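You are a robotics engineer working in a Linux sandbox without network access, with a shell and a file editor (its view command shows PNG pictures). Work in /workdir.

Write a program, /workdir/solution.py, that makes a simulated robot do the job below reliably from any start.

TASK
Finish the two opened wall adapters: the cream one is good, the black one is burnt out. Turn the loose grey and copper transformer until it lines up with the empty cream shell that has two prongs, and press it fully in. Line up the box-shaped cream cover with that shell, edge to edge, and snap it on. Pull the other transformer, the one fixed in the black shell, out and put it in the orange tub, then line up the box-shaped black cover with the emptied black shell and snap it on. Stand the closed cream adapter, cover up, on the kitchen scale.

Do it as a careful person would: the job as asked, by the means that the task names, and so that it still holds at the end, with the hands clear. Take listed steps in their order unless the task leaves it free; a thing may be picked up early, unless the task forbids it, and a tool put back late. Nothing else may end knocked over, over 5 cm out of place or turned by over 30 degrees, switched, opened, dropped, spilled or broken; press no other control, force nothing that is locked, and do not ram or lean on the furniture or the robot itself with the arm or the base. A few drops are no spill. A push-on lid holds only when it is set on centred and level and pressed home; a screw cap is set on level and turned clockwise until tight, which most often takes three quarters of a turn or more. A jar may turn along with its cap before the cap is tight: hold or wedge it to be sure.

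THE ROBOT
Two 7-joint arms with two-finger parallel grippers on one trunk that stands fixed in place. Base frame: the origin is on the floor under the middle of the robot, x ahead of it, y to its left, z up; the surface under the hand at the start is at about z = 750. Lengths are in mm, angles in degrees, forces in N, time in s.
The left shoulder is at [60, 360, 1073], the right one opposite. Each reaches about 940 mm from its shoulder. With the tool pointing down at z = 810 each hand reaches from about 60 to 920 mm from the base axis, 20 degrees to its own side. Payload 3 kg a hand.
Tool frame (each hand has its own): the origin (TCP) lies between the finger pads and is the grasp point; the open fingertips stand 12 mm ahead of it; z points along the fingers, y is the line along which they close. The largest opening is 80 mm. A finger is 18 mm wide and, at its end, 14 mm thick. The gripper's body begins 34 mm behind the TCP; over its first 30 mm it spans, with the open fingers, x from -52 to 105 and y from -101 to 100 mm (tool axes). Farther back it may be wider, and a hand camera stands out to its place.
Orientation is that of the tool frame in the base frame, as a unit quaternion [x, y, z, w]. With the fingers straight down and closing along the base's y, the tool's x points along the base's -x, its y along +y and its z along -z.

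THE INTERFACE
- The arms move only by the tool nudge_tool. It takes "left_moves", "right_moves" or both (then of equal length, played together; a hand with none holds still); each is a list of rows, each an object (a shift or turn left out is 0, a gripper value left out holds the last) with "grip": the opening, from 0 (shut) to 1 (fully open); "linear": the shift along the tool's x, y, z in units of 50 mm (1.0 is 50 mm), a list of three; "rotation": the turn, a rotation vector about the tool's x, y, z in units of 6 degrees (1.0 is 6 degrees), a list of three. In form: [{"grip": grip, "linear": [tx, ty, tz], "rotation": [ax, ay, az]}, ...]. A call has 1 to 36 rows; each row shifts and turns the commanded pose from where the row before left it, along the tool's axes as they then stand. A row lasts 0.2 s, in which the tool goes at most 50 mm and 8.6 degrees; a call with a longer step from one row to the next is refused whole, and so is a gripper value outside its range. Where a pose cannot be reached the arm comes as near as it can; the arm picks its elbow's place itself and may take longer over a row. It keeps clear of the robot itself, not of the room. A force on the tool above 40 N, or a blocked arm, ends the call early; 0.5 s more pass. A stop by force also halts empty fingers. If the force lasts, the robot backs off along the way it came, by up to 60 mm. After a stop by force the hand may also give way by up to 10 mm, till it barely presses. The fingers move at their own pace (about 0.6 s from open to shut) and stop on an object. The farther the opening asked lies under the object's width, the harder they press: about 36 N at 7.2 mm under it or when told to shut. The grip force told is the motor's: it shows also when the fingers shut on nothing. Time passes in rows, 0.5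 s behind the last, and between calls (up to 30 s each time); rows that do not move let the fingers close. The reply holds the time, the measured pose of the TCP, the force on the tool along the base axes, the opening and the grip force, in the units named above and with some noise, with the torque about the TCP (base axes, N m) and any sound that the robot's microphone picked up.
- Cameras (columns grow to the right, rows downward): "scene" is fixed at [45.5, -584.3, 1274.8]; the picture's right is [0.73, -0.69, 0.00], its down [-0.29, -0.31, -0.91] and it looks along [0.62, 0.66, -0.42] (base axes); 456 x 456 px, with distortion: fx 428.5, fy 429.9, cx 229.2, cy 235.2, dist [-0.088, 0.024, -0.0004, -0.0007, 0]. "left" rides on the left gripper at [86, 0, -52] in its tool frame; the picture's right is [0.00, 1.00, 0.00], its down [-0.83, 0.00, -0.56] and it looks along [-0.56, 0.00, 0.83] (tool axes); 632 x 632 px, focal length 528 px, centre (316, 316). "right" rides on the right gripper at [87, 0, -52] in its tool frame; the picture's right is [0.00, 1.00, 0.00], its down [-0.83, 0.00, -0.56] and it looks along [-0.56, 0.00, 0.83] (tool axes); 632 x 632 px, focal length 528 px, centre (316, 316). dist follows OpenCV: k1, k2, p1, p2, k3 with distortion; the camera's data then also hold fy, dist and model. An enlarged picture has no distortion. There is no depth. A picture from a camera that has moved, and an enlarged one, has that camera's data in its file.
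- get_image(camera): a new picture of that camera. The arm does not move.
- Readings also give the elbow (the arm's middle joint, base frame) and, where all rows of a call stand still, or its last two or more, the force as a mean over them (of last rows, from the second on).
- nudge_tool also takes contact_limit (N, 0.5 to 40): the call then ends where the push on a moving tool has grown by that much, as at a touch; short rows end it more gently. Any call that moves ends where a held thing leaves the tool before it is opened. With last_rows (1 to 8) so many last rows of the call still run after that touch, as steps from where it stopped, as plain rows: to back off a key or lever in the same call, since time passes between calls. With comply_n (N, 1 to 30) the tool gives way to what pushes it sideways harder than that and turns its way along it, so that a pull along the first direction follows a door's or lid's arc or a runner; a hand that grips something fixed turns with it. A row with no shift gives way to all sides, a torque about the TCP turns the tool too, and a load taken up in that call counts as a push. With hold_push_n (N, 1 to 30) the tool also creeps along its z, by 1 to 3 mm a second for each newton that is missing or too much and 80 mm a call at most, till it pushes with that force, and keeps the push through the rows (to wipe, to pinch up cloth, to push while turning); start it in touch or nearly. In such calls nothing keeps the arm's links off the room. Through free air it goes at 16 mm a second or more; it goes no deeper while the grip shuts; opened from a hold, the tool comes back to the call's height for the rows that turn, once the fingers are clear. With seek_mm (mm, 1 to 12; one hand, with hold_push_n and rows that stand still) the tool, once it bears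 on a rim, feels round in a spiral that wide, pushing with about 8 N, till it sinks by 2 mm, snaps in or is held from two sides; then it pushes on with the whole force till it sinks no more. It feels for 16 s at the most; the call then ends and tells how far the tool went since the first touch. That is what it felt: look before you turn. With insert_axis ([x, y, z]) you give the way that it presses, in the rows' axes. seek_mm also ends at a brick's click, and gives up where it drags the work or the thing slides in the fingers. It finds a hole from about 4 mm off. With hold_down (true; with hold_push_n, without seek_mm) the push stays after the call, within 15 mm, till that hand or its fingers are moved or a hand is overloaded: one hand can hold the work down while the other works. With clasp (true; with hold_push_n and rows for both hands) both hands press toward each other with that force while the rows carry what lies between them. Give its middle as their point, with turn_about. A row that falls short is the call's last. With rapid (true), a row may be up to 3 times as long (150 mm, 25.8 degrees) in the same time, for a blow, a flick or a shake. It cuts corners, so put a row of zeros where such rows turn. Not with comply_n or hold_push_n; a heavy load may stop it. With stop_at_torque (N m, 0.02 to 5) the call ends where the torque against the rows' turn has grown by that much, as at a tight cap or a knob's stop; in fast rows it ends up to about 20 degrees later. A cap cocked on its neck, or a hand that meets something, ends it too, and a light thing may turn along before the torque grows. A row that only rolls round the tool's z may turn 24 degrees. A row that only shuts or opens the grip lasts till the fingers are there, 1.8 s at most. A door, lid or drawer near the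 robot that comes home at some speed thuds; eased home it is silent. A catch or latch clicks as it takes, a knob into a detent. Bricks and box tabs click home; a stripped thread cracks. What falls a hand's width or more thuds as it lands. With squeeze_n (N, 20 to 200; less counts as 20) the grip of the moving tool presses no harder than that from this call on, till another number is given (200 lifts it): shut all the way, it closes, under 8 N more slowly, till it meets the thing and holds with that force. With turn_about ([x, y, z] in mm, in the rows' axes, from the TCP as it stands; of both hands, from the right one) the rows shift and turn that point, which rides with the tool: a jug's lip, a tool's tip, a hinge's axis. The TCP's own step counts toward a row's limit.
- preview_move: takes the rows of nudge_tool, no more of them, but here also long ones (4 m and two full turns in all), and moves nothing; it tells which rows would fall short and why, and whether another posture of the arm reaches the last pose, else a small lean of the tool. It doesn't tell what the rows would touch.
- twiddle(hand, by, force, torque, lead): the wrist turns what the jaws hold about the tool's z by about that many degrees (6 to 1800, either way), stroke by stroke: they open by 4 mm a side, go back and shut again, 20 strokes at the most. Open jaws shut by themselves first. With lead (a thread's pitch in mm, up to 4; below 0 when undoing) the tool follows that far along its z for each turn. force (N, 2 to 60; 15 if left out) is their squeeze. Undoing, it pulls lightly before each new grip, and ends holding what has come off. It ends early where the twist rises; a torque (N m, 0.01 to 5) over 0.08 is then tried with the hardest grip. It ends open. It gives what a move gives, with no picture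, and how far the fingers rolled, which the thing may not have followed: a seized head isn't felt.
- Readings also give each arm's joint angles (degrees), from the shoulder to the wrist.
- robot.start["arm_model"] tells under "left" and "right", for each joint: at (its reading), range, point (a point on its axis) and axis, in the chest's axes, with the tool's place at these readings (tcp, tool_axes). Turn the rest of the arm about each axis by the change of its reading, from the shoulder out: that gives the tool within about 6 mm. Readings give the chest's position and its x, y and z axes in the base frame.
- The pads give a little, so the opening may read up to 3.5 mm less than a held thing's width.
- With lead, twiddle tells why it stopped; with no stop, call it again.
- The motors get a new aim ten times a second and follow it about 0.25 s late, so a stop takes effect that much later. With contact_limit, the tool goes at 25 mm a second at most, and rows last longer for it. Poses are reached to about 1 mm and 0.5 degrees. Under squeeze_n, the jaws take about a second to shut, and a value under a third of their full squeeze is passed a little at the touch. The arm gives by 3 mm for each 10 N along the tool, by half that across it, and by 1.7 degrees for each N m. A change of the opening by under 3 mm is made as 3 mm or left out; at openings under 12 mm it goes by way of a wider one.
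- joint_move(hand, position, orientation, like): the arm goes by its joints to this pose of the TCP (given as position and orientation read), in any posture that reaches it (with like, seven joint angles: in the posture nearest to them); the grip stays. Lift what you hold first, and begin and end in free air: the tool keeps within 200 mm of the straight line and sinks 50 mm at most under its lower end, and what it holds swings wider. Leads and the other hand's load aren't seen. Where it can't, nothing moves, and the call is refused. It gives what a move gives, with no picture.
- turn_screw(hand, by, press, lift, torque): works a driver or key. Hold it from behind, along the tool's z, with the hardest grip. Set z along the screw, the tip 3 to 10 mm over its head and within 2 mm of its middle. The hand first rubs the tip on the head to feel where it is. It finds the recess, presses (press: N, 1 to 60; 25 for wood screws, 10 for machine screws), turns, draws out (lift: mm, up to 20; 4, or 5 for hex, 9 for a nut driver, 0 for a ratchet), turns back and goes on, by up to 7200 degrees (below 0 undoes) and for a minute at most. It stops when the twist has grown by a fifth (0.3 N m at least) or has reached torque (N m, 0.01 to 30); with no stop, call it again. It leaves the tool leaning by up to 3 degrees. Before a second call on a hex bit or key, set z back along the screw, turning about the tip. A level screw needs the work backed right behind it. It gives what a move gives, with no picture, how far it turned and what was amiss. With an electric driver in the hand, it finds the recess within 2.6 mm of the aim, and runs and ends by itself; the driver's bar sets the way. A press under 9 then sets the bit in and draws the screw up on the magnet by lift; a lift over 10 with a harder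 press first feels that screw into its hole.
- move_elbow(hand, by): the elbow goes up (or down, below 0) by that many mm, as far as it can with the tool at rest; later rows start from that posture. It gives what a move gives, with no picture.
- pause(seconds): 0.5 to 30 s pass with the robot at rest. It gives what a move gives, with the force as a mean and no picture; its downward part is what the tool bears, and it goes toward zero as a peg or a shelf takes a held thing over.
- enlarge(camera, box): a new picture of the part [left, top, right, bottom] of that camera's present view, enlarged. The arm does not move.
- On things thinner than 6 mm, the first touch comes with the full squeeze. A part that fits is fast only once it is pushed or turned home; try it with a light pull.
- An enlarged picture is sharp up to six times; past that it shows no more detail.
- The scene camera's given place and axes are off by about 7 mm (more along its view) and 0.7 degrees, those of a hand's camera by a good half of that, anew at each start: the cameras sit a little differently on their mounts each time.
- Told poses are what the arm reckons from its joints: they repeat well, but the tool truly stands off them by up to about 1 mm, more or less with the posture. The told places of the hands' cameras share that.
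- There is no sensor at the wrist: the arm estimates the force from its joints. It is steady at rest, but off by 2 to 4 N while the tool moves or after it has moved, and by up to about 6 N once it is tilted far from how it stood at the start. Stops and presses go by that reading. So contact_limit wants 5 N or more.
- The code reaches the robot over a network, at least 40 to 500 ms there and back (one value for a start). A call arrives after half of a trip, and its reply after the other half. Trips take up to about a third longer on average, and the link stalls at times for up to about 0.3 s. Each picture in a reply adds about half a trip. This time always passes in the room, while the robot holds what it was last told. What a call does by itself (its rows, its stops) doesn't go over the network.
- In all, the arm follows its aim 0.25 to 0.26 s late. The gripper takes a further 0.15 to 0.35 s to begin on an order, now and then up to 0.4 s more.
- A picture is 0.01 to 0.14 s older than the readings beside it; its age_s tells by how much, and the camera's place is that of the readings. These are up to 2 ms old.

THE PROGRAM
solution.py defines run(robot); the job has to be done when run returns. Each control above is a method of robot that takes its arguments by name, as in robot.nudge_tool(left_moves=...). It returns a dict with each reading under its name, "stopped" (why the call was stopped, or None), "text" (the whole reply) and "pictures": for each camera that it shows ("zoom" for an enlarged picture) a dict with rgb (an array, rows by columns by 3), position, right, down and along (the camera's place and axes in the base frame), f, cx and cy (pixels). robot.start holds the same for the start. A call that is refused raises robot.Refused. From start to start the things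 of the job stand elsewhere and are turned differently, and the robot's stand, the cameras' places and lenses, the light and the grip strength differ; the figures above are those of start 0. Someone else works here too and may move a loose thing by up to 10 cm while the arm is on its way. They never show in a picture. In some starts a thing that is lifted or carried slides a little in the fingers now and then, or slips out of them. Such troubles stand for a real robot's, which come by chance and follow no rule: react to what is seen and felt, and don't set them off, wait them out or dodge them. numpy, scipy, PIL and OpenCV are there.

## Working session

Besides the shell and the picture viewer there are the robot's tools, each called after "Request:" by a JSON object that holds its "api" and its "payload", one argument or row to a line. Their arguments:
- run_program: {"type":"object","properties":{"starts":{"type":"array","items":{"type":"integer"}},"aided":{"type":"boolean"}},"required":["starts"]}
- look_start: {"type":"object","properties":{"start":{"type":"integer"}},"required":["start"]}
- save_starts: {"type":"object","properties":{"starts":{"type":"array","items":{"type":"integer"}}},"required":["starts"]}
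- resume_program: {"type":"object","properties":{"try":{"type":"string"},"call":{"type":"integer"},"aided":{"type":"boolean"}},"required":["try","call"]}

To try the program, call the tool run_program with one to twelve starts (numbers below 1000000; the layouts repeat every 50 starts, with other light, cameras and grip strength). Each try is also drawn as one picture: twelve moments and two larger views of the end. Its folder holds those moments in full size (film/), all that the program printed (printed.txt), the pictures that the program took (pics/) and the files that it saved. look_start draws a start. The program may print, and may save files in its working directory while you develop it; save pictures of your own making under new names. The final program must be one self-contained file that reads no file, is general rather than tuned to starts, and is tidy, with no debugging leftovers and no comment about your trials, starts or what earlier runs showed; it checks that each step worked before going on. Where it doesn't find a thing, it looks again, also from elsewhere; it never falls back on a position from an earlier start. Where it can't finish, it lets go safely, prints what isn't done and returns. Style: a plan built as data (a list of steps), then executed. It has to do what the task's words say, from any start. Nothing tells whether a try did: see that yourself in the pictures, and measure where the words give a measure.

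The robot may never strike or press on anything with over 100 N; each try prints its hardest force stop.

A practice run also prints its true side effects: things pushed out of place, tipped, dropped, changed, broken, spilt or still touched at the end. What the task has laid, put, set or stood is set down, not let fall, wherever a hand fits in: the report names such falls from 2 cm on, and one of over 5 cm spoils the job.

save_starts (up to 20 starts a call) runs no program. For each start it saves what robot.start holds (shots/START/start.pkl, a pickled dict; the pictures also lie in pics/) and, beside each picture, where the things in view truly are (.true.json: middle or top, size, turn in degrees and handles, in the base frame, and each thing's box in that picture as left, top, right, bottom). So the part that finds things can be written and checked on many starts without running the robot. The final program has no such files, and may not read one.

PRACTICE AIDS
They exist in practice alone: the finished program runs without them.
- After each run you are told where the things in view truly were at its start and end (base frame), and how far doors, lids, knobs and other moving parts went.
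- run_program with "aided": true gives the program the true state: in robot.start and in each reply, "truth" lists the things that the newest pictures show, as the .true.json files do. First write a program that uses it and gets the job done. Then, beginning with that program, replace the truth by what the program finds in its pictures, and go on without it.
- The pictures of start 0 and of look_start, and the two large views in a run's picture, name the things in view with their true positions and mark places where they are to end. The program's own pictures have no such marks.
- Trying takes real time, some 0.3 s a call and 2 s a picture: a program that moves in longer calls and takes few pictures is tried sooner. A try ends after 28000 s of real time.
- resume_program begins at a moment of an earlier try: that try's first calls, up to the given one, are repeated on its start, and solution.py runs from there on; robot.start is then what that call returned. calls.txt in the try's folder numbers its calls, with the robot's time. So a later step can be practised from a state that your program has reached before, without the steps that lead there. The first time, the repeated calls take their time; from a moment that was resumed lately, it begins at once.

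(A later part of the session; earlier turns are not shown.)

```bash
cd /workdir; cat src/d_arms.py src/e_bench.py
```

```text
# ----------------------------------------------------------------------------------------- arms

UPPER_ARM, FOREARM, WRIST, FLANGE = 327.0, 393.0, 88.0, 207.0


class Hand:
    """One arm: its latest readings, what it holds, what it can reach, and its straight moves."""

    def __init__(self, arms, name, start):
        self.arms, self.name = arms, name
        self.side = 1 if name == "right" else -1
        self.shoulder = np.add(start["chest position"], start["arm_model"][name]["point"][0])
        self.rest = shift(400, -480 * self.side, 1050) @ pointing_down()
        self.posture = list(start[f"{name}_joint angles"])
        self.mount = np.eye(4)
        self.load = None      # the thing held
        self.grasp = None
        self.hold = None      # the tool's pose in that thing's frame
        self.shunned = []     # poses that it has failed to get to
        self.cramped = False  # its posture has kept it from a move
        self.read(start)
        self.lens = invert(self.pose) @ told_camera(start["pictures"][name])

    def read(self, reply):
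        self.pose = shift(*reply[f"{self.name}_position"])
        self.pose[:3, :3] = Rotation.from_quat(reply[f"{self.name}_orientation"]).as_matrix()
        self.opening = reply[f"{self.name}_gripper_width"]
        self.force = np.array(reply[f"{self.name}_wrist_force"])
        if self.load:
            self.load.pose = self.pose @ invert(self.hold)

    def look(self):
        picture = self.arms.call("get_image", camera=self.name)["pictures"][self.name]
        return View(picture, self.pose, self.opening, self.mount)

    def bearing(self, point):
        return np.degrees(np.arctan2(point[1] - self.shoulder[1], point[0] - self.shoulder[0]))

    def roll(self, pose):
        """How far the wrist is rolled at a pose."""
        yaw = heading(levelling(-pose[:3, 2]) @ pose)
        return (self.side * (yaw - self.bearing(pose[:3, 3])) + 135) % 360 - 135

    def facing(self, point, distance, roll, tilt):
        """The pose from which the camera looks straight at a point."""
        down = pointing_down(self.bearing(point) + self.side * roll, tilt)
        return shift(*point) @ down @ shift(*-self.lens[:3, 3] - distance * self.lens[:3, 2])

    def strain(self, pose):
        """How near a pose is to the arm's limits: 0 when it is easy, infinite when out of reach."""
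        flange = pose[:3, 3] - FLANGE * pose[:3, 2] - self.shoulder
        along = flange @ pose[:3, 2]
        stretch = np.hypot(along, np.linalg.norm(flange - along * pose[:3, 2]) - WRIST)
        roll = abs(self.roll(pose) - 45) / 147
        if not 190 < stretch < 705 or roll > 1:
            return np.inf
        radius = np.hypot(*flange[:2])
        outward = np.arctan2(pose[:2, 2] @ flange[:2] / radius, -pose[2, 2])
        forearm = (np.arctan2(WRIST * np.sin(outward) - flange[2], radius - WRIST * np.cos(outward))
                   + np.arccos((stretch ** 2 + FOREARM ** 2 - UPPER_ARM ** 2) / (2 * stretch * FOREARM)))
        if np.degrees(forearm + outward) > 104:   # the wrist bends back no farther
            return np.inf
        across = max(0.0, self.side * pose[1, 3] + 50) / 150
        failed = sum(within(pose, other, 80, 10) for other in self.shunned)
        return max(0.0, (stretch - 620) / 60, (265 - stretch) / 28) ** 2 + 2 * roll ** 6 + across ** 2 + 5 * failed

    def effort(self, goal):
        """A measure of the way from here to a pose."""
        return abs(self.roll(goal) - self.roll(self.pose)) / 120 + apart(self.pose, goal)[0] / 600

    def path(self, goal, pace):
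        """Poses along the straight way to a goal, turning the way round that the wrist allows."""
        first, last = (np.array([*pose[:3, 3], *-rotation_vector(levelling(-pose[:3, 2]))[:2],
                                 self.bearing(pose[:3, 3]) + self.side * self.roll(pose)])
                       for pose in (self.pose, goal))
        count = int(max(np.linalg.norm((last - first)[:3]) / pace, np.linalg.norm((last - first)[3:]) / 7)) + 1
        return [shift(x, y, z) @ turn(lean_x, lean_y) @ pointing_down(yaw)
                for x, y, z, lean_x, lean_y, yaw in np.linspace(first, last, count + 1)]

    def command(self, rows, **options):
        reply = self.arms.call("nudge_tool", **{f"{self.name}_moves": rows}, **options)
        if self.load and self.opening < self.grasp.width - 12:
            thing, self.load = self.load, None
            thing.astray = True
            raise Trouble(f"the {thing.name} slipped out of the fingers")
        if self.load and self.load.parts and "pop" in self.arms.sounds:
            raise Trouble(f"the {self.load.name} came apart")
        return reply

    def move(self, goal, pace=None, touch=None):
        """Go straight to a pose. Given a force, stop at such a touch; tells whether there was one."""
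        options = {"contact_limit": touch} if touch else {}
        leaving = goal[2, 3] > self.pose[2, 3] + 20 and within(self.pose, goal, 100, 5)
        for _ in range(4):
            path = self.path(goal, pace or (20.0 if self.load else 40.0))
            rows = [{"linear": (step[:3, 3] / 50).tolist(), "rotation": (rotation_vector(step) / 6).tolist()}
                    for step in (invert(a) @ b for a, b in zip(path, path[1:]))]
            reply = self.command(rows[:36], **options)
            stop = reply["stopped"]
            if stop and touch and "force" in stop:
                return True
            if stop and not leaving and "left the tool" not in stop:
                break
            if not stop and len(rows) <= 36 and ("out of reach" not in reply["text"] or within(self.pose, goal, 6, 3)):
                return False
        self.shunned.append(goal)
        self.cramped = not stop
        raise Trouble(f"the {self.name} hand did not get where it was sent ({stop or 'out of reach'})")

    def unwind(self):
        """Back out and go to the resting place by the joints, in the posture that the arm had at first."""
        self.cramped = False
        self.command([{"linear": [0, 0, -0.4]}] * 5)
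        self.arms.call("joint_move", hand=self.name, position=self.rest[:3, 3].tolist(), like=self.posture,
                       orientation=Rotation.from_matrix(self.rest[:3, :3]).as_quat().tolist())

    def set_opening(self, opening):
        """Move the fingers, and wait until they stand still."""
        for _ in range(4):
            before = self.opening
            self.command([{"grip": opening / 80}])
            if abs(self.opening - opening) < 1.5 or abs(self.opening - before) < 0.3:
                return


class Arms:
    """The robot's controls, with both hands and the sounds heard so far."""

    def __init__(self, robot):
        self.robot = robot
        self.sounds = ""
        self.right, self.left = self.hands = [Hand(self, name, robot.start) for name in ("right", "left")]

    def other(self, hand):
        return self.left if hand is self.right else self.right

    def call(self, control, **arguments):
        try:
            reply = getattr(self.robot, control)(**arguments)
        except self.robot.Refused as refusal:
            raise Trouble(f"{control} was refused ({refusal})") from refusal
        self.sounds += "".join(line for line in reply["text"].splitlines() if line.startswith("heard"))
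        if "left_position" in reply:
            for hand in self.hands:
                hand.read(reply)
        return reply


# ---------------------------------------------------------------------------------------- bench

@dataclass(eq=False)
class Grasp:
    hold: np.ndarray   # the tool's pose in the thing's frame
    width: float       # between the shut fingers
    opening: float     # on the way in and out
    risk: float = 0.0  # a cost, for a grasp that takes in little of the thing


def from_above(height, width, opening):
    return [Grasp(shift(z=height) @ pointing_down(yaw, tilt), width, opening)
            for yaw in (90, -90) for tilt in (0, -15, 15, -30, 30)]


@functools.cache
def from_all_round(shape):
    """Grasps across each of a shape's axes, from every side."""
    points = np.array([edge[0] for solid in shape.solids for edge in solid.edge_pieces(3)])
    grasps = []
    for side in (turn(z=90), turn(z=-90), turn(x=90), turn(x=-90), turn(), turn(z=180)):
        for angle, deepest in itertools.product(range(0, 360, 10), (18, 4)):
            hold = shift(*shape.middle) @ side @ turn(y=angle)
            x, y, z = transform(invert(hold), points).T
            depth = min(0.0, z.min() + deepest)
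            between = y[(np.abs(x) < 10) & (z < depth + 12)]
            width = np.ptp(between) if len(between) else 0
            if 25 < width < 64:
                grasps.append(Grasp(hold @ shift(0, between.min() + width / 2, depth), width, width + 16, 6 / deepest))
    return grasps


@dataclass(eq=False)
class Thing:
    name: str
    shape: Shape
    enough: float              # the least score at which a match is believed
    upright_grasps: list = ()
    pose: np.ndarray = None
    home: np.ndarray = None    # its pose when it was first gripped
    astray: bool = False       # it has to be looked for before a hand goes near
    propped: bool = False      # it does not lie flat, so its height and lean are uncertain
    parts: tuple = ()          # the part, base and seat that it was snapped together from

    @property
    def loose(self):
        return bool(self.upright_grasps)

    @property
    def tipped(self):
        return lean(self.pose) > 12

    @property
    def grasps(self):
        return from_all_round(self.shape) if self.tipped else self.upright_grasps

    @property
    def rest(self):
        """Its pose at the origin, lying flat on the side that is down."""
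        return self.shape.rests[self.shape.side_down(self.pose)]


def new_thing(name):
    kinds = {
        "tub": (TUB, 0.62),
        "scale": (SCALE, 0.62),
        "loose transformer": (TRANSFORMER, 0.62, from_above(39, 44, 58)),
        "burnt transformer": (TRANSFORMER, 0.62, from_above(39, 44, 58)),
        "cream cover": (CREAM_COVER, 0.76, from_above(20, 59.5, 72)),
        "black cover": (BLACK_COVER, 0.58, from_above(20, 59.5, 72)),
        "cream shell": (CREAM_SHELL, 0.72, from_above(17, 62, 76)),
        "black shell": (BLACK_SHELL, 0.58, from_above(17, 62, 76)),
        "open cream adapter": (OPEN_CREAM_ADAPTER, 0.65, from_above(42, 44, 58)),
        "open black adapter": (OPEN_BLACK_ADAPTER, 0.60, from_above(42, 44, 58)),
        "cream adapter": (CREAM_ADAPTER, 0.65, from_above(41, 59.5, 72)),
        "black adapter": (BLACK_ADAPTER, 0.55, from_above(41, 59.5, 72))}
    return Thing(name, *kinds[name])


@dataclass
class Goal:
    """Where a thing may be set down: (cost, pose) pairs in a base thing's frame, or in the robot's.

    Until it is almost there, the thing is lowered beside its place by the lead-in.
    """
    places: list
    base: Thing = None
    lead_in: tuple = (0.0, 0.0)

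    def poses(self):
        frame = self.base.pose if self.base else np.eye(4)
        return [(cost, frame @ place) for cost, place in self.places]


CELL = 2.0
MAP_X, MAP_Y = np.arange(100, 1100, CELL), np.arange(-700, 700, CELL)
CLUTTER_HEIGHT = 32.0


def cells(points):
    """The (column, row) of the bench's maps under each point."""
    index = np.rint((points[:, :2] - [MAP_X[0], MAP_Y[0]]) / CELL).astype(np.int32)
    return np.clip(index, 0, [len(MAP_X) - 1, len(MAP_Y) - 1]).astype(np.int32)


def under(grid, points):
    columns, rows = cells(points).T
    return grid[rows, columns]


def widened(grid, margin):
    size = 2 * int(margin / CELL) + 1
    return cv2.dilate(grid, cv2.getStructuringElement(cv2.MORPH_ELLIPSE, (size, size)))


def depth_in(heights, points):
    """How far the deepest of some points lies under a height map; negative if all are over it."""
    return (under(heights, points) - points[:, 2]).max()


class Bench:
    """What is known to lie on the table: the job's things, and a map of the other clutter."""

    def __init__(self):
        self.things = {}
        self.clutter = np.zeros((len(MAP_Y), len(MAP_X)), np.uint8)
        self.work_area = None

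    def add(self, name, pose):
        thing = self.things[name] = new_thing(name)
        thing.pose = pose
        return thing

    def join(self, name, part, base, seat):
        """From now on a part and its base are one thing."""
        whole = self.add(name, base.pose)
        whole.home, whole.parts = base.home, (part, base, seat)
        del self.things[part.name], self.things[base.name]

    def split(self, whole, part, base, seat):
        """From now on a thing is a part and its base, each on its own."""
        del self.things[whole.name]
        part.pose, base.pose, base.home = whole.pose @ seat, whole.pose, whole.home
        self.things.update({part.name: part, base.name: base})

    def others(self, *things):
        return [(thing.shape, thing.pose) for thing in self.things.values() if thing not in things and not thing.astray]

    def note_clutter(self, view):
        """Mark the fine bright detail that none of the job's things explains."""
        fixed = [thing for thing in self.things.values() if not thing.loose]
        shown, seen = view.plan_view(MAP_X, MAP_Y, TABLE + 12, CELL, self.others(*fixed))
        seen = cv2.erode(seen.astype(np.uint8), np.ones((5, 5))) > 0
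        detail = cv2.morphologyEx(np.log(shown + 15), cv2.MORPH_TOPHAT, np.ones((5, 5))).max(2) > 0.2
        rows, columns = np.nonzero(detail)
        spots = np.column_stack([MAP_X[columns], MAP_Y[rows], np.full(len(rows), TABLE + 12)])
        for aside in ((4, 4, 0), (4, -4, 0), (-4, 4, 0), (-4, -4, 0)):
            behind = cast(view.origin, spots + aside - view.origin, self.others())[0] < 0.99
            detail[rows[behind], columns[behind]] = False
        busy = cv2.GaussianBlur(detail.astype(np.float32), (0, 0), 2.5) > 0.1
        self.clutter[seen] = busy[seen]

    def heights(self, *without):
        """The height map of the known things."""
        heights = np.full(self.clutter.shape, TABLE, np.float32)
        for shape, pose in self.others(*without):
            layer = np.zeros_like(heights)
            for solid in sorted(shape.solids, key=lambda s: transform(pose, s.corners)[:, 2].max()):
                corners = transform(pose, solid.corners)
                cv2.fillConvexPoly(layer, cv2.convexHull(cells(corners)), corners[:, 2].max())
                hollow = transform(pose, solid.cavity.corners) if solid.cavity else corners
                if hollow[:, 2].max() > corners[:, 2].max():
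                    cv2.fillConvexPoly(layer, cv2.convexHull(cells(hollow)), hollow[:, 2].min())
            heights = np.maximum(heights, layer)
        return heights

    def settled(self, thing, pose):
        """The pose in which a thing would lie flat on whatever is under it."""
        rest = thing.shape.rests[thing.shape.side_down(pose)]
        middle = transform(pose, thing.shape.middle)
        flat = about(middle, levelling(pose[:3, :3] @ rest[2, :3])) @ pose
        return shift(z=under(self.heights(thing), middle[None])[0] + rest[2, 3] - flat[2, 3]) @ flat

    def is_another(self, thing, pose):
        """Whether a match at this pose only repeats another loose thing, or lies inside one."""
        middle, top = transform(pose, thing.shape.middle)[:2], transform(pose, thing.shape.corners)[:, 2].max()
        underside = cast(np.array([*middle, 0]), np.array([[0, 0, 1.0]]), [(thing.shape, pose)])[0][0]
        for other in self.things.values():
            if other is not thing and other.loose and not other.astray:
                placed = [(other.shape, other.pose)]
                surface = 2000 - cast(np.array([*middle, 2000]), np.array([[0, 0, -1.0]]), placed)[0][0]
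                if underside < surface - 15 or (np.linalg.norm(middle - other.pose[:2, 3]) < 15
                                                and top < transform(other.pose, other.shape.corners)[:, 2].max() + 7):
                    return True
        return False

    def room(self, thing):
        """How far each cell is from the nearest clutter or other thing."""
        free = (self.heights(thing) <= TABLE) & (self.clutter == 0)
        return cv2.distanceTransform(free.astype(np.uint8), cv2.DIST_L2, 5) * CELL

    def open_spots(self, thing):
        """Points of the work area where a thing has room at any turn: (cost, point), the best first."""
        points = np.array([(x, y, TABLE) for x in MAP_X[90::15] for y in MAP_Y[::15]])
        outside = np.array([-cv2.pointPolygonTest(self.work_area, point[:2], True) for point in points])
        spare = under(self.room(thing), points) - np.linalg.norm(thing.shape.corners[:, :2], axis=1).max()
        costs = (np.maximum(0, 50 - spare) + np.maximum(0, outside - 20)) / 25
        costs += np.linalg.norm(points[:, :2] - thing.pose[:2, 3], axis=1) / 200
        return [(costs[i], points[i]) for i in costs.argsort() if spare[i] > 8 and outside[i] < 70]
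```

```bash
cd /workdir; cat src/f_worker.py
```

```text
# ------------------------------------------------------------------------------------- handling

HOVER = 65.0   # the hand looks at a thing from this far behind its grasp
SURVEY = [(430, 400, 30), (430, 140, 30), (600, 130, 15), (590, 390, 15)]   # camera x, y and tilt
SURVEY_SHIFTS = [shift(), shift(-30, 70) @ turn(z=-15), shift(-30, -70) @ turn(z=15)]
SLIDES = list(itertools.product((0, -8, 8), (0, -8, 8), (0, -14, 14)))   # along the tool's x and z, and about its y


class Worker:
    """Looks for things, picks them up, sets them down and presses them."""

    def __init__(self, robot):
        self.arms = Arms(robot)
        self.bench = Bench()
        self.survey_shifts = itertools.cycle(SURVEY_SHIFTS)
        self.survey_views = []
        self.last_gripped = None

    # Moving about

    def travel(self, hand, goal):
        """Move to a pose over the top of everything, after the other hand has made way."""
        other = self.arms.other(hand)
        if not other.load and goal is not hand.rest:
            self.rest(other)
        points = gripper_frame(80)
        floor = TABLE + CLUTTER_HEIGHT * np.maximum(self.bench.clutter, not hand.load)
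        if hand.load:
            outline = box_frame(list(zip(hand.load.shape.low, hand.load.shape.high)))
            points = np.vstack([gripper_frame(round(hand.opening)), transform(invert(hand.hold), outline)])
        heights = widened(np.maximum(self.bench.heights(hand.load), floor).astype(np.float32), 12) + 18
        path = hand.path(goal, 15)
        lifts = np.array([depth_in(heights, transform(pose, points)) for pose in path])
        level = max(pose[2, 3] + lift for pose, lift in zip(path, lifts)) if lifts.max() > 0 else TABLE
        if level > hand.pose[2, 3] + 2:
            hand.move(shift(z=level - hand.pose[2, 3]) @ hand.pose)
        drop = max(0.0, level - goal[2, 3])
        hand.move(shift(z=drop) @ goal)
        if drop > 2 and hand.move(goal, touch=10):
            hand.move(shift(z=drop) @ goal)
            raise Trouble("the hand met something on its way down")

    def rest(self, hand):
        if not within(hand.pose, hand.rest, 30, 10):
            self.travel(hand, hand.rest)

    def view_from(self, hand, pose):
        if not hand.load and hand.opening < 79:
            hand.set_opening(80)
        self.travel(hand, pose)
        return hand.look()

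    # Finding things

    def survey(self):
        """Pictures of the whole bench, one after another, from other places than the last time."""
        aside = next(self.survey_shifts)
        for hand in self.arms.hands:
            for x, y, tilt in SURVEY:
                camera = shift(x, -hand.side * y, TABLE + 450) @ aside @ pointing_down(0, tilt)
                yield hand, self.view_from(hand, camera @ shift(*-hand.lens[:3, 3]))

    def overlooks(self, thing, distance):
        """Pictures from above a thing's last place, one after another and from different sides."""
        hands = [hand for hand in self.arms.hands if hand.load] or self.arms.hands
        point = [*thing.pose[:2, 3], TABLE + 20]
        options = [(hand.strain(pose) + ((tilt - 30) / 25) ** 2 + abs(roll - hand.roll(hand.pose)) / 300, hand, pose)
                   for hand in hands for roll in range(-60, 181, 30) for tilt in (30, 15, 0)
                   for pose in [hand.facing(point, distance, roll, tilt)]]
        for _ in range(2):
            cost, hand, pose = min(options, key=lambda option: option[0], default=(np.inf, None, None))
            if cost == np.inf:
                return
            yield self.view_from(hand, pose)
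            options = [option for option in options if apart(option[2], pose)[1] > 80]

    def recognise(self, view, thing):
        """Find a thing in a picture, at its last pose or standing near it; tells whether it is there."""
        shape, others = thing.shape, self.bench.others(thing)
        freedoms = ALL_FREEDOMS if thing.propped else ON_TABLE
        match = examine_both_ways(view, shape, thing.pose, others, doubt=0.03, fine=freedoms)
        if match.score < thing.enough + 0.1:
            nudged = examine_around(view, shape, thing.pose, others, 17, fine=freedoms)
            match = nudged if nudged.worth() > match.worth() + 0.03 else match
        if match.visible < 0.25 or match.score < thing.enough - 0.1:
            match = None
        if not (thing.tipped or thing.propped) and (not match or match.score < thing.enough + 0.1):
            for lead in search([view], shape, shift(z=TABLE), others)[:1]:
                found = examine(view, shape, lead.pose, others)
                if (lead.worth() > thing.enough and within(found.pose, thing.pose, 140, 181)
                        and (not match or found.score > match.score + 0.03)):
                    match = found
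        if match:
            thing.pose = match.pose
        return bool(match)

    def recognise_anyhow(self, views, thing):
        """Find a thing that may lie anywhere and on any side; tells whether it is there."""
        shape, others = thing.shape, self.bench.others(thing)

        def plausible(match):
            return (match.score > 0 and not self.bench.is_another(thing, match.pose)
                    and 1 - match.alike < 0.85 * (1 - likeness(match.view, shape, match.pose, others, absent=True)[0]))

        def best_of(leads):
            leads = itertools.islice(filter(plausible, sorted(leads, key=Match.worth, reverse=True)), 5)
            matches = filter(plausible, [explore(shape, lead, others) for lead in leads])
            return max(matches, key=Match.worth, default=Match(None, thing.pose))

        def resting(ground):
            return [lead for rest in shape.rests[:None if thing.loose else 1]
                    for lead in search(views, shape, shift(z=TABLE) @ rest, others, masked=False, ground=ground)]

        match = best_of(resting(MAT) + [examine(view, shape, pose, others, fine=LEVEL, ranges=(10, 10, 10))
                                        for view in views for pose in (thing.pose, self.bench.settled(thing, thing.pose))])
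        if thing.loose and match.worth() < thing.enough + 0.12:
            leaning = [examine_both_ways(view, shape, pose, others, fine=ALL_FREEDOMS)
                       for view in views for pose in leaning_candidates(view, shape, thing.pose[:2, 3])]
            match = max(match, best_of(leaning + resting(ORANGE)), key=Match.worth)
        if match.worth() < thing.enough - 0.05:
            return False
        if thing.loose:
            match = right_way_up(shape, match, others)
        flat = examine(match.view, shape, self.bench.settled(thing, match.pose), others)
        thing.propped = flat.score < match.score - 0.05
        thing.pose = match.pose if thing.propped else flat.pose
        return True

    def adjust(self, view, thing):
        """Follow a small shift of a thing that may be half hidden."""
        match = examine(view, thing.shape, thing.pose, self.bench.others(thing), ranges=(3.0, 3.0, 3.0))
        if match.score > thing.enough:
            thing.pose = match.pose

    def find(self, thing):
        """Look for a thing from above its last place and then all over; gives the picture that shows it."""
        views = []
        for view in self.overlooks(thing, 360):
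            if not thing.astray and self.recognise(view, thing):
                return view
            views.append(view)
        thing.astray = True
        if not any(hand.load for hand in self.arms.hands):
            for view, other in itertools.product(views[:1], self.bench.things.values()):
                if not other.astray and within(other.pose, thing.pose, 170, 181):
                    self.recognise(view, other)
            for pictures in (views, (view for _, view in self.survey())):
                if self.recognise_anyhow(list(pictures), thing):
                    for view in self.overlooks(thing, 170 if thing.loose else 360):
                        if self.recognise_anyhow([view], thing):
                            thing.astray = False
                            return view
        raise Trouble(f"the {thing.name} is not to be seen")

    def check_load(self, hand, view):
        """Measure how the held thing sits in the fingers; the more it seems to have slid, the more proof it takes."""
        thing = hand.load
        others, middle = self.bench.others(thing), transform(thing.pose, thing.shape.middle)
        freedoms = np.kron(np.eye(2), hand.pose[:3, :3].T)
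        sliding, unpitched = freedoms[[0, 2, 4]], freedoms[[0, 1, 2, 3, 5]]

        def worth(match):
            distance, angle = apart(match.pose, thing.pose)
            return match.score - distance / 200 - angle / 100

        matches = [examine(view, thing.shape, thing.pose, others, coarse=sliding, fine=unpitched, ranges=(2, 2, 0.1))]
        if matches[0].score < thing.enough + 0.1:
            matches += [examine(view, thing.shape, about(middle, twist(slide @ sliding)) @ thing.pose, others,
                                coarse=sliding, fine=freedoms, ranges=(5, 5, 8)) for slide in SLIDES]
        match = max(matches, key=worth)
        if worth(match) > thing.enough - 0.1:
            thing.pose, hand.hold = match.pose, invert(match.pose) @ hand.pose

    # Choosing grasps and places

    def judge(self, thing):
        """A function that gives the cost of putting a hand's gripper at a pose by this thing."""
        heights = widened(self.bench.heights(thing), 4)

        def cost(hand, tool, opening):
            if lean(tool) < 110:
                return np.inf
            strain = max(hand.strain(tool), hand.strain(tool @ shift(z=-HOVER)))
            if strain == np.inf:
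                return strain
            points = transform(tool, gripper_frame(round(opening)))
            if max(depth_in(heights, points - step * tool[:3, 2]) for step in (0, 25)) > -2:
                return np.inf
            cluttered = under(self.bench.clutter, points[points[:, 2] < TABLE + CLUTTER_HEIGHT]).any()
            return strain + 3 * cluttered + ((180 - lean(tool)) / 20) ** 2

        return cost

    def ways(self, thing):
        return list(itertools.product(self.arms.hands, thing.grasps))

    def way_costs(self, thing, places, ways):
        """For each (cost, pose) of a thing and each (hand, grasp), the cost of holding it there that way."""
        cost = self.judge(thing)
        return np.array([[extra + grasp.risk + cost(hand, pose @ grasp.hold, grasp.opening) for hand, grasp in ways]
                         for extra, pose in places]).reshape(len(places), len(ways))

    def open_places(self, thing, rest):
        """Places on the table for a thing lying on one of its sides."""
        return [(cost, shift(*point) @ turn(z=yaw) @ rest)
                for cost, point in self.bench.open_spots(thing)[:10 if thing.tipped else 30]
                for yaw in range(0, 360, 30)]

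    def stopovers(self, thing, goal):
        """Places on the table from which a new grasp gets a thing to its goal."""
        ways = self.ways(thing)
        onward = self.way_costs(thing, goal.poses(), ways).min(0, initial=np.inf)
        places = self.open_places(thing, thing.rest)
        costs = self.way_costs(thing, places, list(itertools.compress(ways, onward < np.inf)))
        costs = (costs + onward[onward < np.inf]).min(1, initial=np.inf)
        return Goal([(cost, pose) for cost, (_, pose) in zip(costs, places) if cost < np.inf])

    def best_place(self, hand, goal):
        """The place of a goal to which the hand gets its load most easily, or None."""
        cost = self.judge(hand.load)
        options = [(extra + cost(hand, place @ hand.hold, hand.grasp.opening) + hand.effort(place @ hand.hold), place)
                   for extra, place in goal.poses()]
        total, place = min(options, key=lambda option: option[0], default=(np.inf, None))
        return place if total < np.inf else None

    # Picking up and setting down

    def close_on(self, hand, thing, grasp):
        """Look at a thing, go in and shut the fingers on it; False if it lies elsewhere than thought."""
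        expected, hand.grasp, self.last_gripped = thing.pose, grasp, thing
        self.travel(hand, expected @ grasp.hold @ shift(z=-HOVER))
        hand.set_opening(grasp.opening)
        hidden = self.arms.other(hand).load is not thing and not self.recognise(hand.look(), thing)
        if hidden:
            self.find(thing)
        if not within(thing.pose, expected, 10, 8):
            return False
        tool = thing.pose @ grasp.hold
        if hidden:
            self.travel(hand, tool @ shift(z=-HOVER))
            hand.set_opening(grasp.opening)
        hand.move(tool @ shift(z=-35))
        blocked = hand.move(tool, touch=8)
        if not blocked:
            hand.set_opening(0)
        if blocked or abs(hand.opening - grasp.width) > 6:
            self.withdraw(hand)
            thing.astray = self.arms.other(hand).load is not thing
            raise Trouble(f"the fingers did not get hold of the {thing.name}")
        missed = (invert(tool) @ hand.pose)[:3, 3]
        hand.load, hand.hold = thing, grasp.hold @ shift(missed[0], 0, missed[2])
        thing.pose, thing.propped = hand.pose @ invert(hand.hold), False
        if thing.home is None:
            thing.home = thing.pose
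        return True

    def withdraw(self, hand):
        """Open the fingers and back away along them."""
        hand.load = None
        hand.set_opening(hand.grasp.opening)
        hand.move(hand.pose @ shift(z=-HOVER), pace=20)

    def take(self, thing, goal):
        """Grip a thing in the way that best suits its goal; gives the hand, or None to plan anew."""
        ways = self.ways(thing)
        here = self.way_costs(thing, [(0, thing.pose)], ways)[0]
        ways, here = list(itertools.compress(ways, here < np.inf)), here[here < np.inf]
        if not ways:
            self.drag_free(thing)
            return None
        total = here + self.way_costs(thing, goal.poses(), ways).min(0, initial=np.inf)
        if total.min() == np.inf:
            total = here + self.way_costs(thing, self.stopovers(thing, goal).places, ways).min(0, initial=np.inf)
        if total.min() == np.inf:
            thing.astray = True
            raise Trouble(f"no way was found to get the {thing.name} to its place")
        hand, grasp = ways[total.argmin()]
        return hand if self.close_on(hand, thing, grasp) else None

    def line_up(self, hand, goal):
        """Bring the held thing just over the best place of a goal, by sight; gives that place or None."""
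        sighted = not (goal.base and goal.base.loose)
        for _ in range(7):
            place = self.best_place(hand, goal)
            if place is None:
                return None
            tool = place @ hand.hold
            self.travel(hand, shift(z=38) @ tool if sighted else shift(z=60) @ tool @ shift(x=-22))
            view = hand.look()
            self.check_load(hand, view)
            if sighted:
                if within(place @ hand.hold, tool, 4, 4):
                    return place
            else:
                expected = goal.base.pose
                if not self.recognise(view, goal.base):
                    self.find(goal.base)
                sighted = within(goal.base.pose, expected, 10, 8)
        raise Trouble(f"the {hand.load.name} could not be lined up")

    def lower(self, hand, place, lead_in):
        """Lower the held thing by feel; tells whether it has come to rest at the height of its place."""
        tool, beside = place @ hand.hold, place @ shift(*lead_in) @ hand.hold
        hand.move(shift(z=hand.pose[2, 3] - tool[2, 3]) @ beside)
        touched = (hand.move(shift(z=7) @ beside, touch=7) or hand.move(shift(z=5) @ tool, touch=7)
                   or hand.move(shift(z=-10) @ tool, pace=2, touch=6))
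        return touched and abs(hand.load.pose[2, 3] - place[2, 3]) < 8

    def put(self, hand, goal):
        """Set the held thing down at a goal and look at it there; False if this grasp cannot."""
        thing = hand.load
        for _ in range(3):
            place = self.line_up(hand, goal)
            if place is None:
                return False
            if self.lower(hand, place, goal.lead_in):
                self.withdraw(hand)
                thing.pose = place
                view = hand.look()
                if not self.recognise(view, thing):
                    self.find(thing)
                elif goal.base and goal.base.loose:
                    self.adjust(view, goal.base)
                return True
            hand.move(shift(z=35) @ hand.pose)
        raise Trouble(f"the {thing.name} does not come to rest at the right height")

    def carry(self, thing, goal):
        """Get a thing to a goal, by way of the table where one grasp does not do."""
        for _ in range(6):
            hand = next((hand for hand in self.arms.hands if hand.load is thing), None) or self.take(thing, goal)
            if hand is None:
                continue
            if self.put(hand, goal):
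                return
            if not self.put(hand, self.stopovers(thing, goal)):
                break
        raise Trouble(f"the {thing.name} could not be brought to its place")

    def standing(self, name):
        """The named thing, after it has been found and stood up again if it had fallen."""
        thing = self.bench.things[name]
        if thing.astray:
            self.find(thing)
        upright, on_end = thing.shape.rests[:2]
        for _ in range(4):
            if not thing.tipped:
                return thing
            places = self.open_places(thing, upright)
            if thing.shape.side_down(thing.pose) > 2:
                places += [(cost + 5, pose) for cost, pose in self.open_places(thing, on_end)]
            self.carry(thing, Goal(places))
        raise Trouble(f"the {name} could not be stood up")

    def let_down(self, hand):
        """Lower the held thing where it is until it rests on something, and release it."""
        thing = hand.load
        gap = transform(thing.pose, thing.shape.corners)[:, 2].min() - TABLE
        hand.move(shift(z=-gap - 15) @ hand.pose, pace=4, touch=6)
        self.withdraw(hand)
        thing.astray = True

    def free_hands(self):
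        """Set down whatever is held, and get each arm out of a cramped posture."""
        for hand in self.arms.hands:
            if hand.cramped:
                hand.unwind()
            try:
                if hand.load:
                    self.put(hand, Goal(self.open_places(hand.load, hand.load.rest)))
            finally:
                if hand.load:
                    self.let_down(hand)

    def note_breakup(self):
        """If the thing last gripped was heard to come apart, treat its parts singly again; gives its name."""
        whole = self.last_gripped
        if not (whole and whole.parts and "pop" in self.arms.sounds):
            return None
        part, base, seat = whole.parts
        self.bench.split(whole, part, base, seat)
        part.astray, base.astray = True, base.pose[2, 3] > TABLE + 5
        for hand in self.arms.hands:
            if hand.load is whole:
                hand.load, hand.hold, part.astray = part, invert(seat) @ hand.hold, False
        self.last_gripped = None
        return whole.name

    # Working with shut fingers

    def touch_top(self, thing):
        """Rest the shut fingers on the middle of a thing; gives the hand and its force reading before.

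        They lean a little, so that one tip bears alone and does not rattle against the other.
        """
        cost = self.judge(thing)
        top = shift(*transform(thing.pose, thing.shape.middle)[:2],
                    transform(thing.pose, thing.shape.corners)[:, 2].max() + 0.7)
        tools = [top @ pointing_down(heading(thing.pose) + yaw) @ turn(x=7) @ shift(z=-12) for yaw in range(0, 360, 90)]
        options = [(cost(hand, tool, 0) + apart(hand.pose, tool)[1] / 90 + apart(hand.pose, tool)[0] / 200, hand, tool)
                   for hand in self.arms.hands for tool in tools]
        total, hand, tool = min(options, key=lambda option: option[0])
        if total == np.inf:
            raise Trouble(f"the top of the {thing.name} is out of reach")
        self.travel(hand, shift(z=25) @ tool)
        hand.set_opening(0)
        hand.move(shift(z=8) @ tool)
        unloaded = hand.force
        if not hand.move(shift(z=-8) @ tool, pace=2, touch=6) or abs(hand.pose[2, 3] - tool[2, 3]) > 4:
            hand.move(shift(z=HOVER) @ tool)
            thing.astray = True
            raise Trouble(f"the top of the {thing.name} was not felt where it should be")
        return hand, unloaded

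    def press(self, thing, slide, snapped):
        """Slide a thing a little by its top and press it down, harder and harder, until it has snapped home.

        The arm is steered against its drift under the load. At full force it feels round in a small circle.
        """
        hand, unloaded = self.touch_top(thing)
        spot = hand.pose[:2, 3] + slide
        stages = [(spot, force) for force in (7, 7, 11, 15, 19, 23, 27, 30, 32, 32)]
        stages += [(spot + 2.5 * np.array([np.cos(a), np.sin(a)]), 32) for a in np.arange(9) * np.pi / 4]
        for aim, force in stages:
            if snapped() and force > 15:
                break
            felt = hand.force - unloaded
            step = [*aim - hand.pose[:2, 3] + felt[:2] / 4, max((felt[2] - force) / 2.8, -4)]
            hand.move(shift(*step) @ hand.pose, touch=30)
        hand.move(shift(z=HOVER) @ hand.pose)

    def drag_free(self, thing):
        """Slide a thing that the fingers cannot get round by its top: to where they can, else into the open."""
        room = self.bench.room(thing)
        outline = transform(thing.pose, box_frame(list(zip(thing.shape.low, thing.shape.high))))
        options = []
        for length, angle in itertools.product((50, 90, 130), np.arange(16) * np.pi / 8):
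            way = length * np.array([np.cos(angle), np.sin(angle), 0])
            spare = [under(room, outline + share * way).min() for share in np.linspace(0.2, 1, 5)]
            if min(spare) > 2:
                inside = cv2.pointPolygonTest(self.bench.work_area, thing.pose[:2, 3] + way[:2], True)
                grip = self.way_costs(thing, [(0, shift(*0.85 * way) @ thing.pose)], self.ways(thing)).min()
                options.append((min(grip, 30 - min(spare[-1], 60) / 10) + (length - inside) / 50, way))
        if not options:
            thing.astray = True
            raise Trouble(f"the fingers cannot get round the {thing.name}")
        _, way = min(options, key=lambda option: option[0])
        hand, _ = self.touch_top(thing)
        pressing = shift(z=-2.5) @ hand.pose
        hand.move(pressing)
        hand.move(shift(*way) @ pressing, pace=6)
        hand.move(shift(z=HOVER) @ hand.pose)
        thing.pose = shift(*way) @ thing.pose
        self.find(thing)
```

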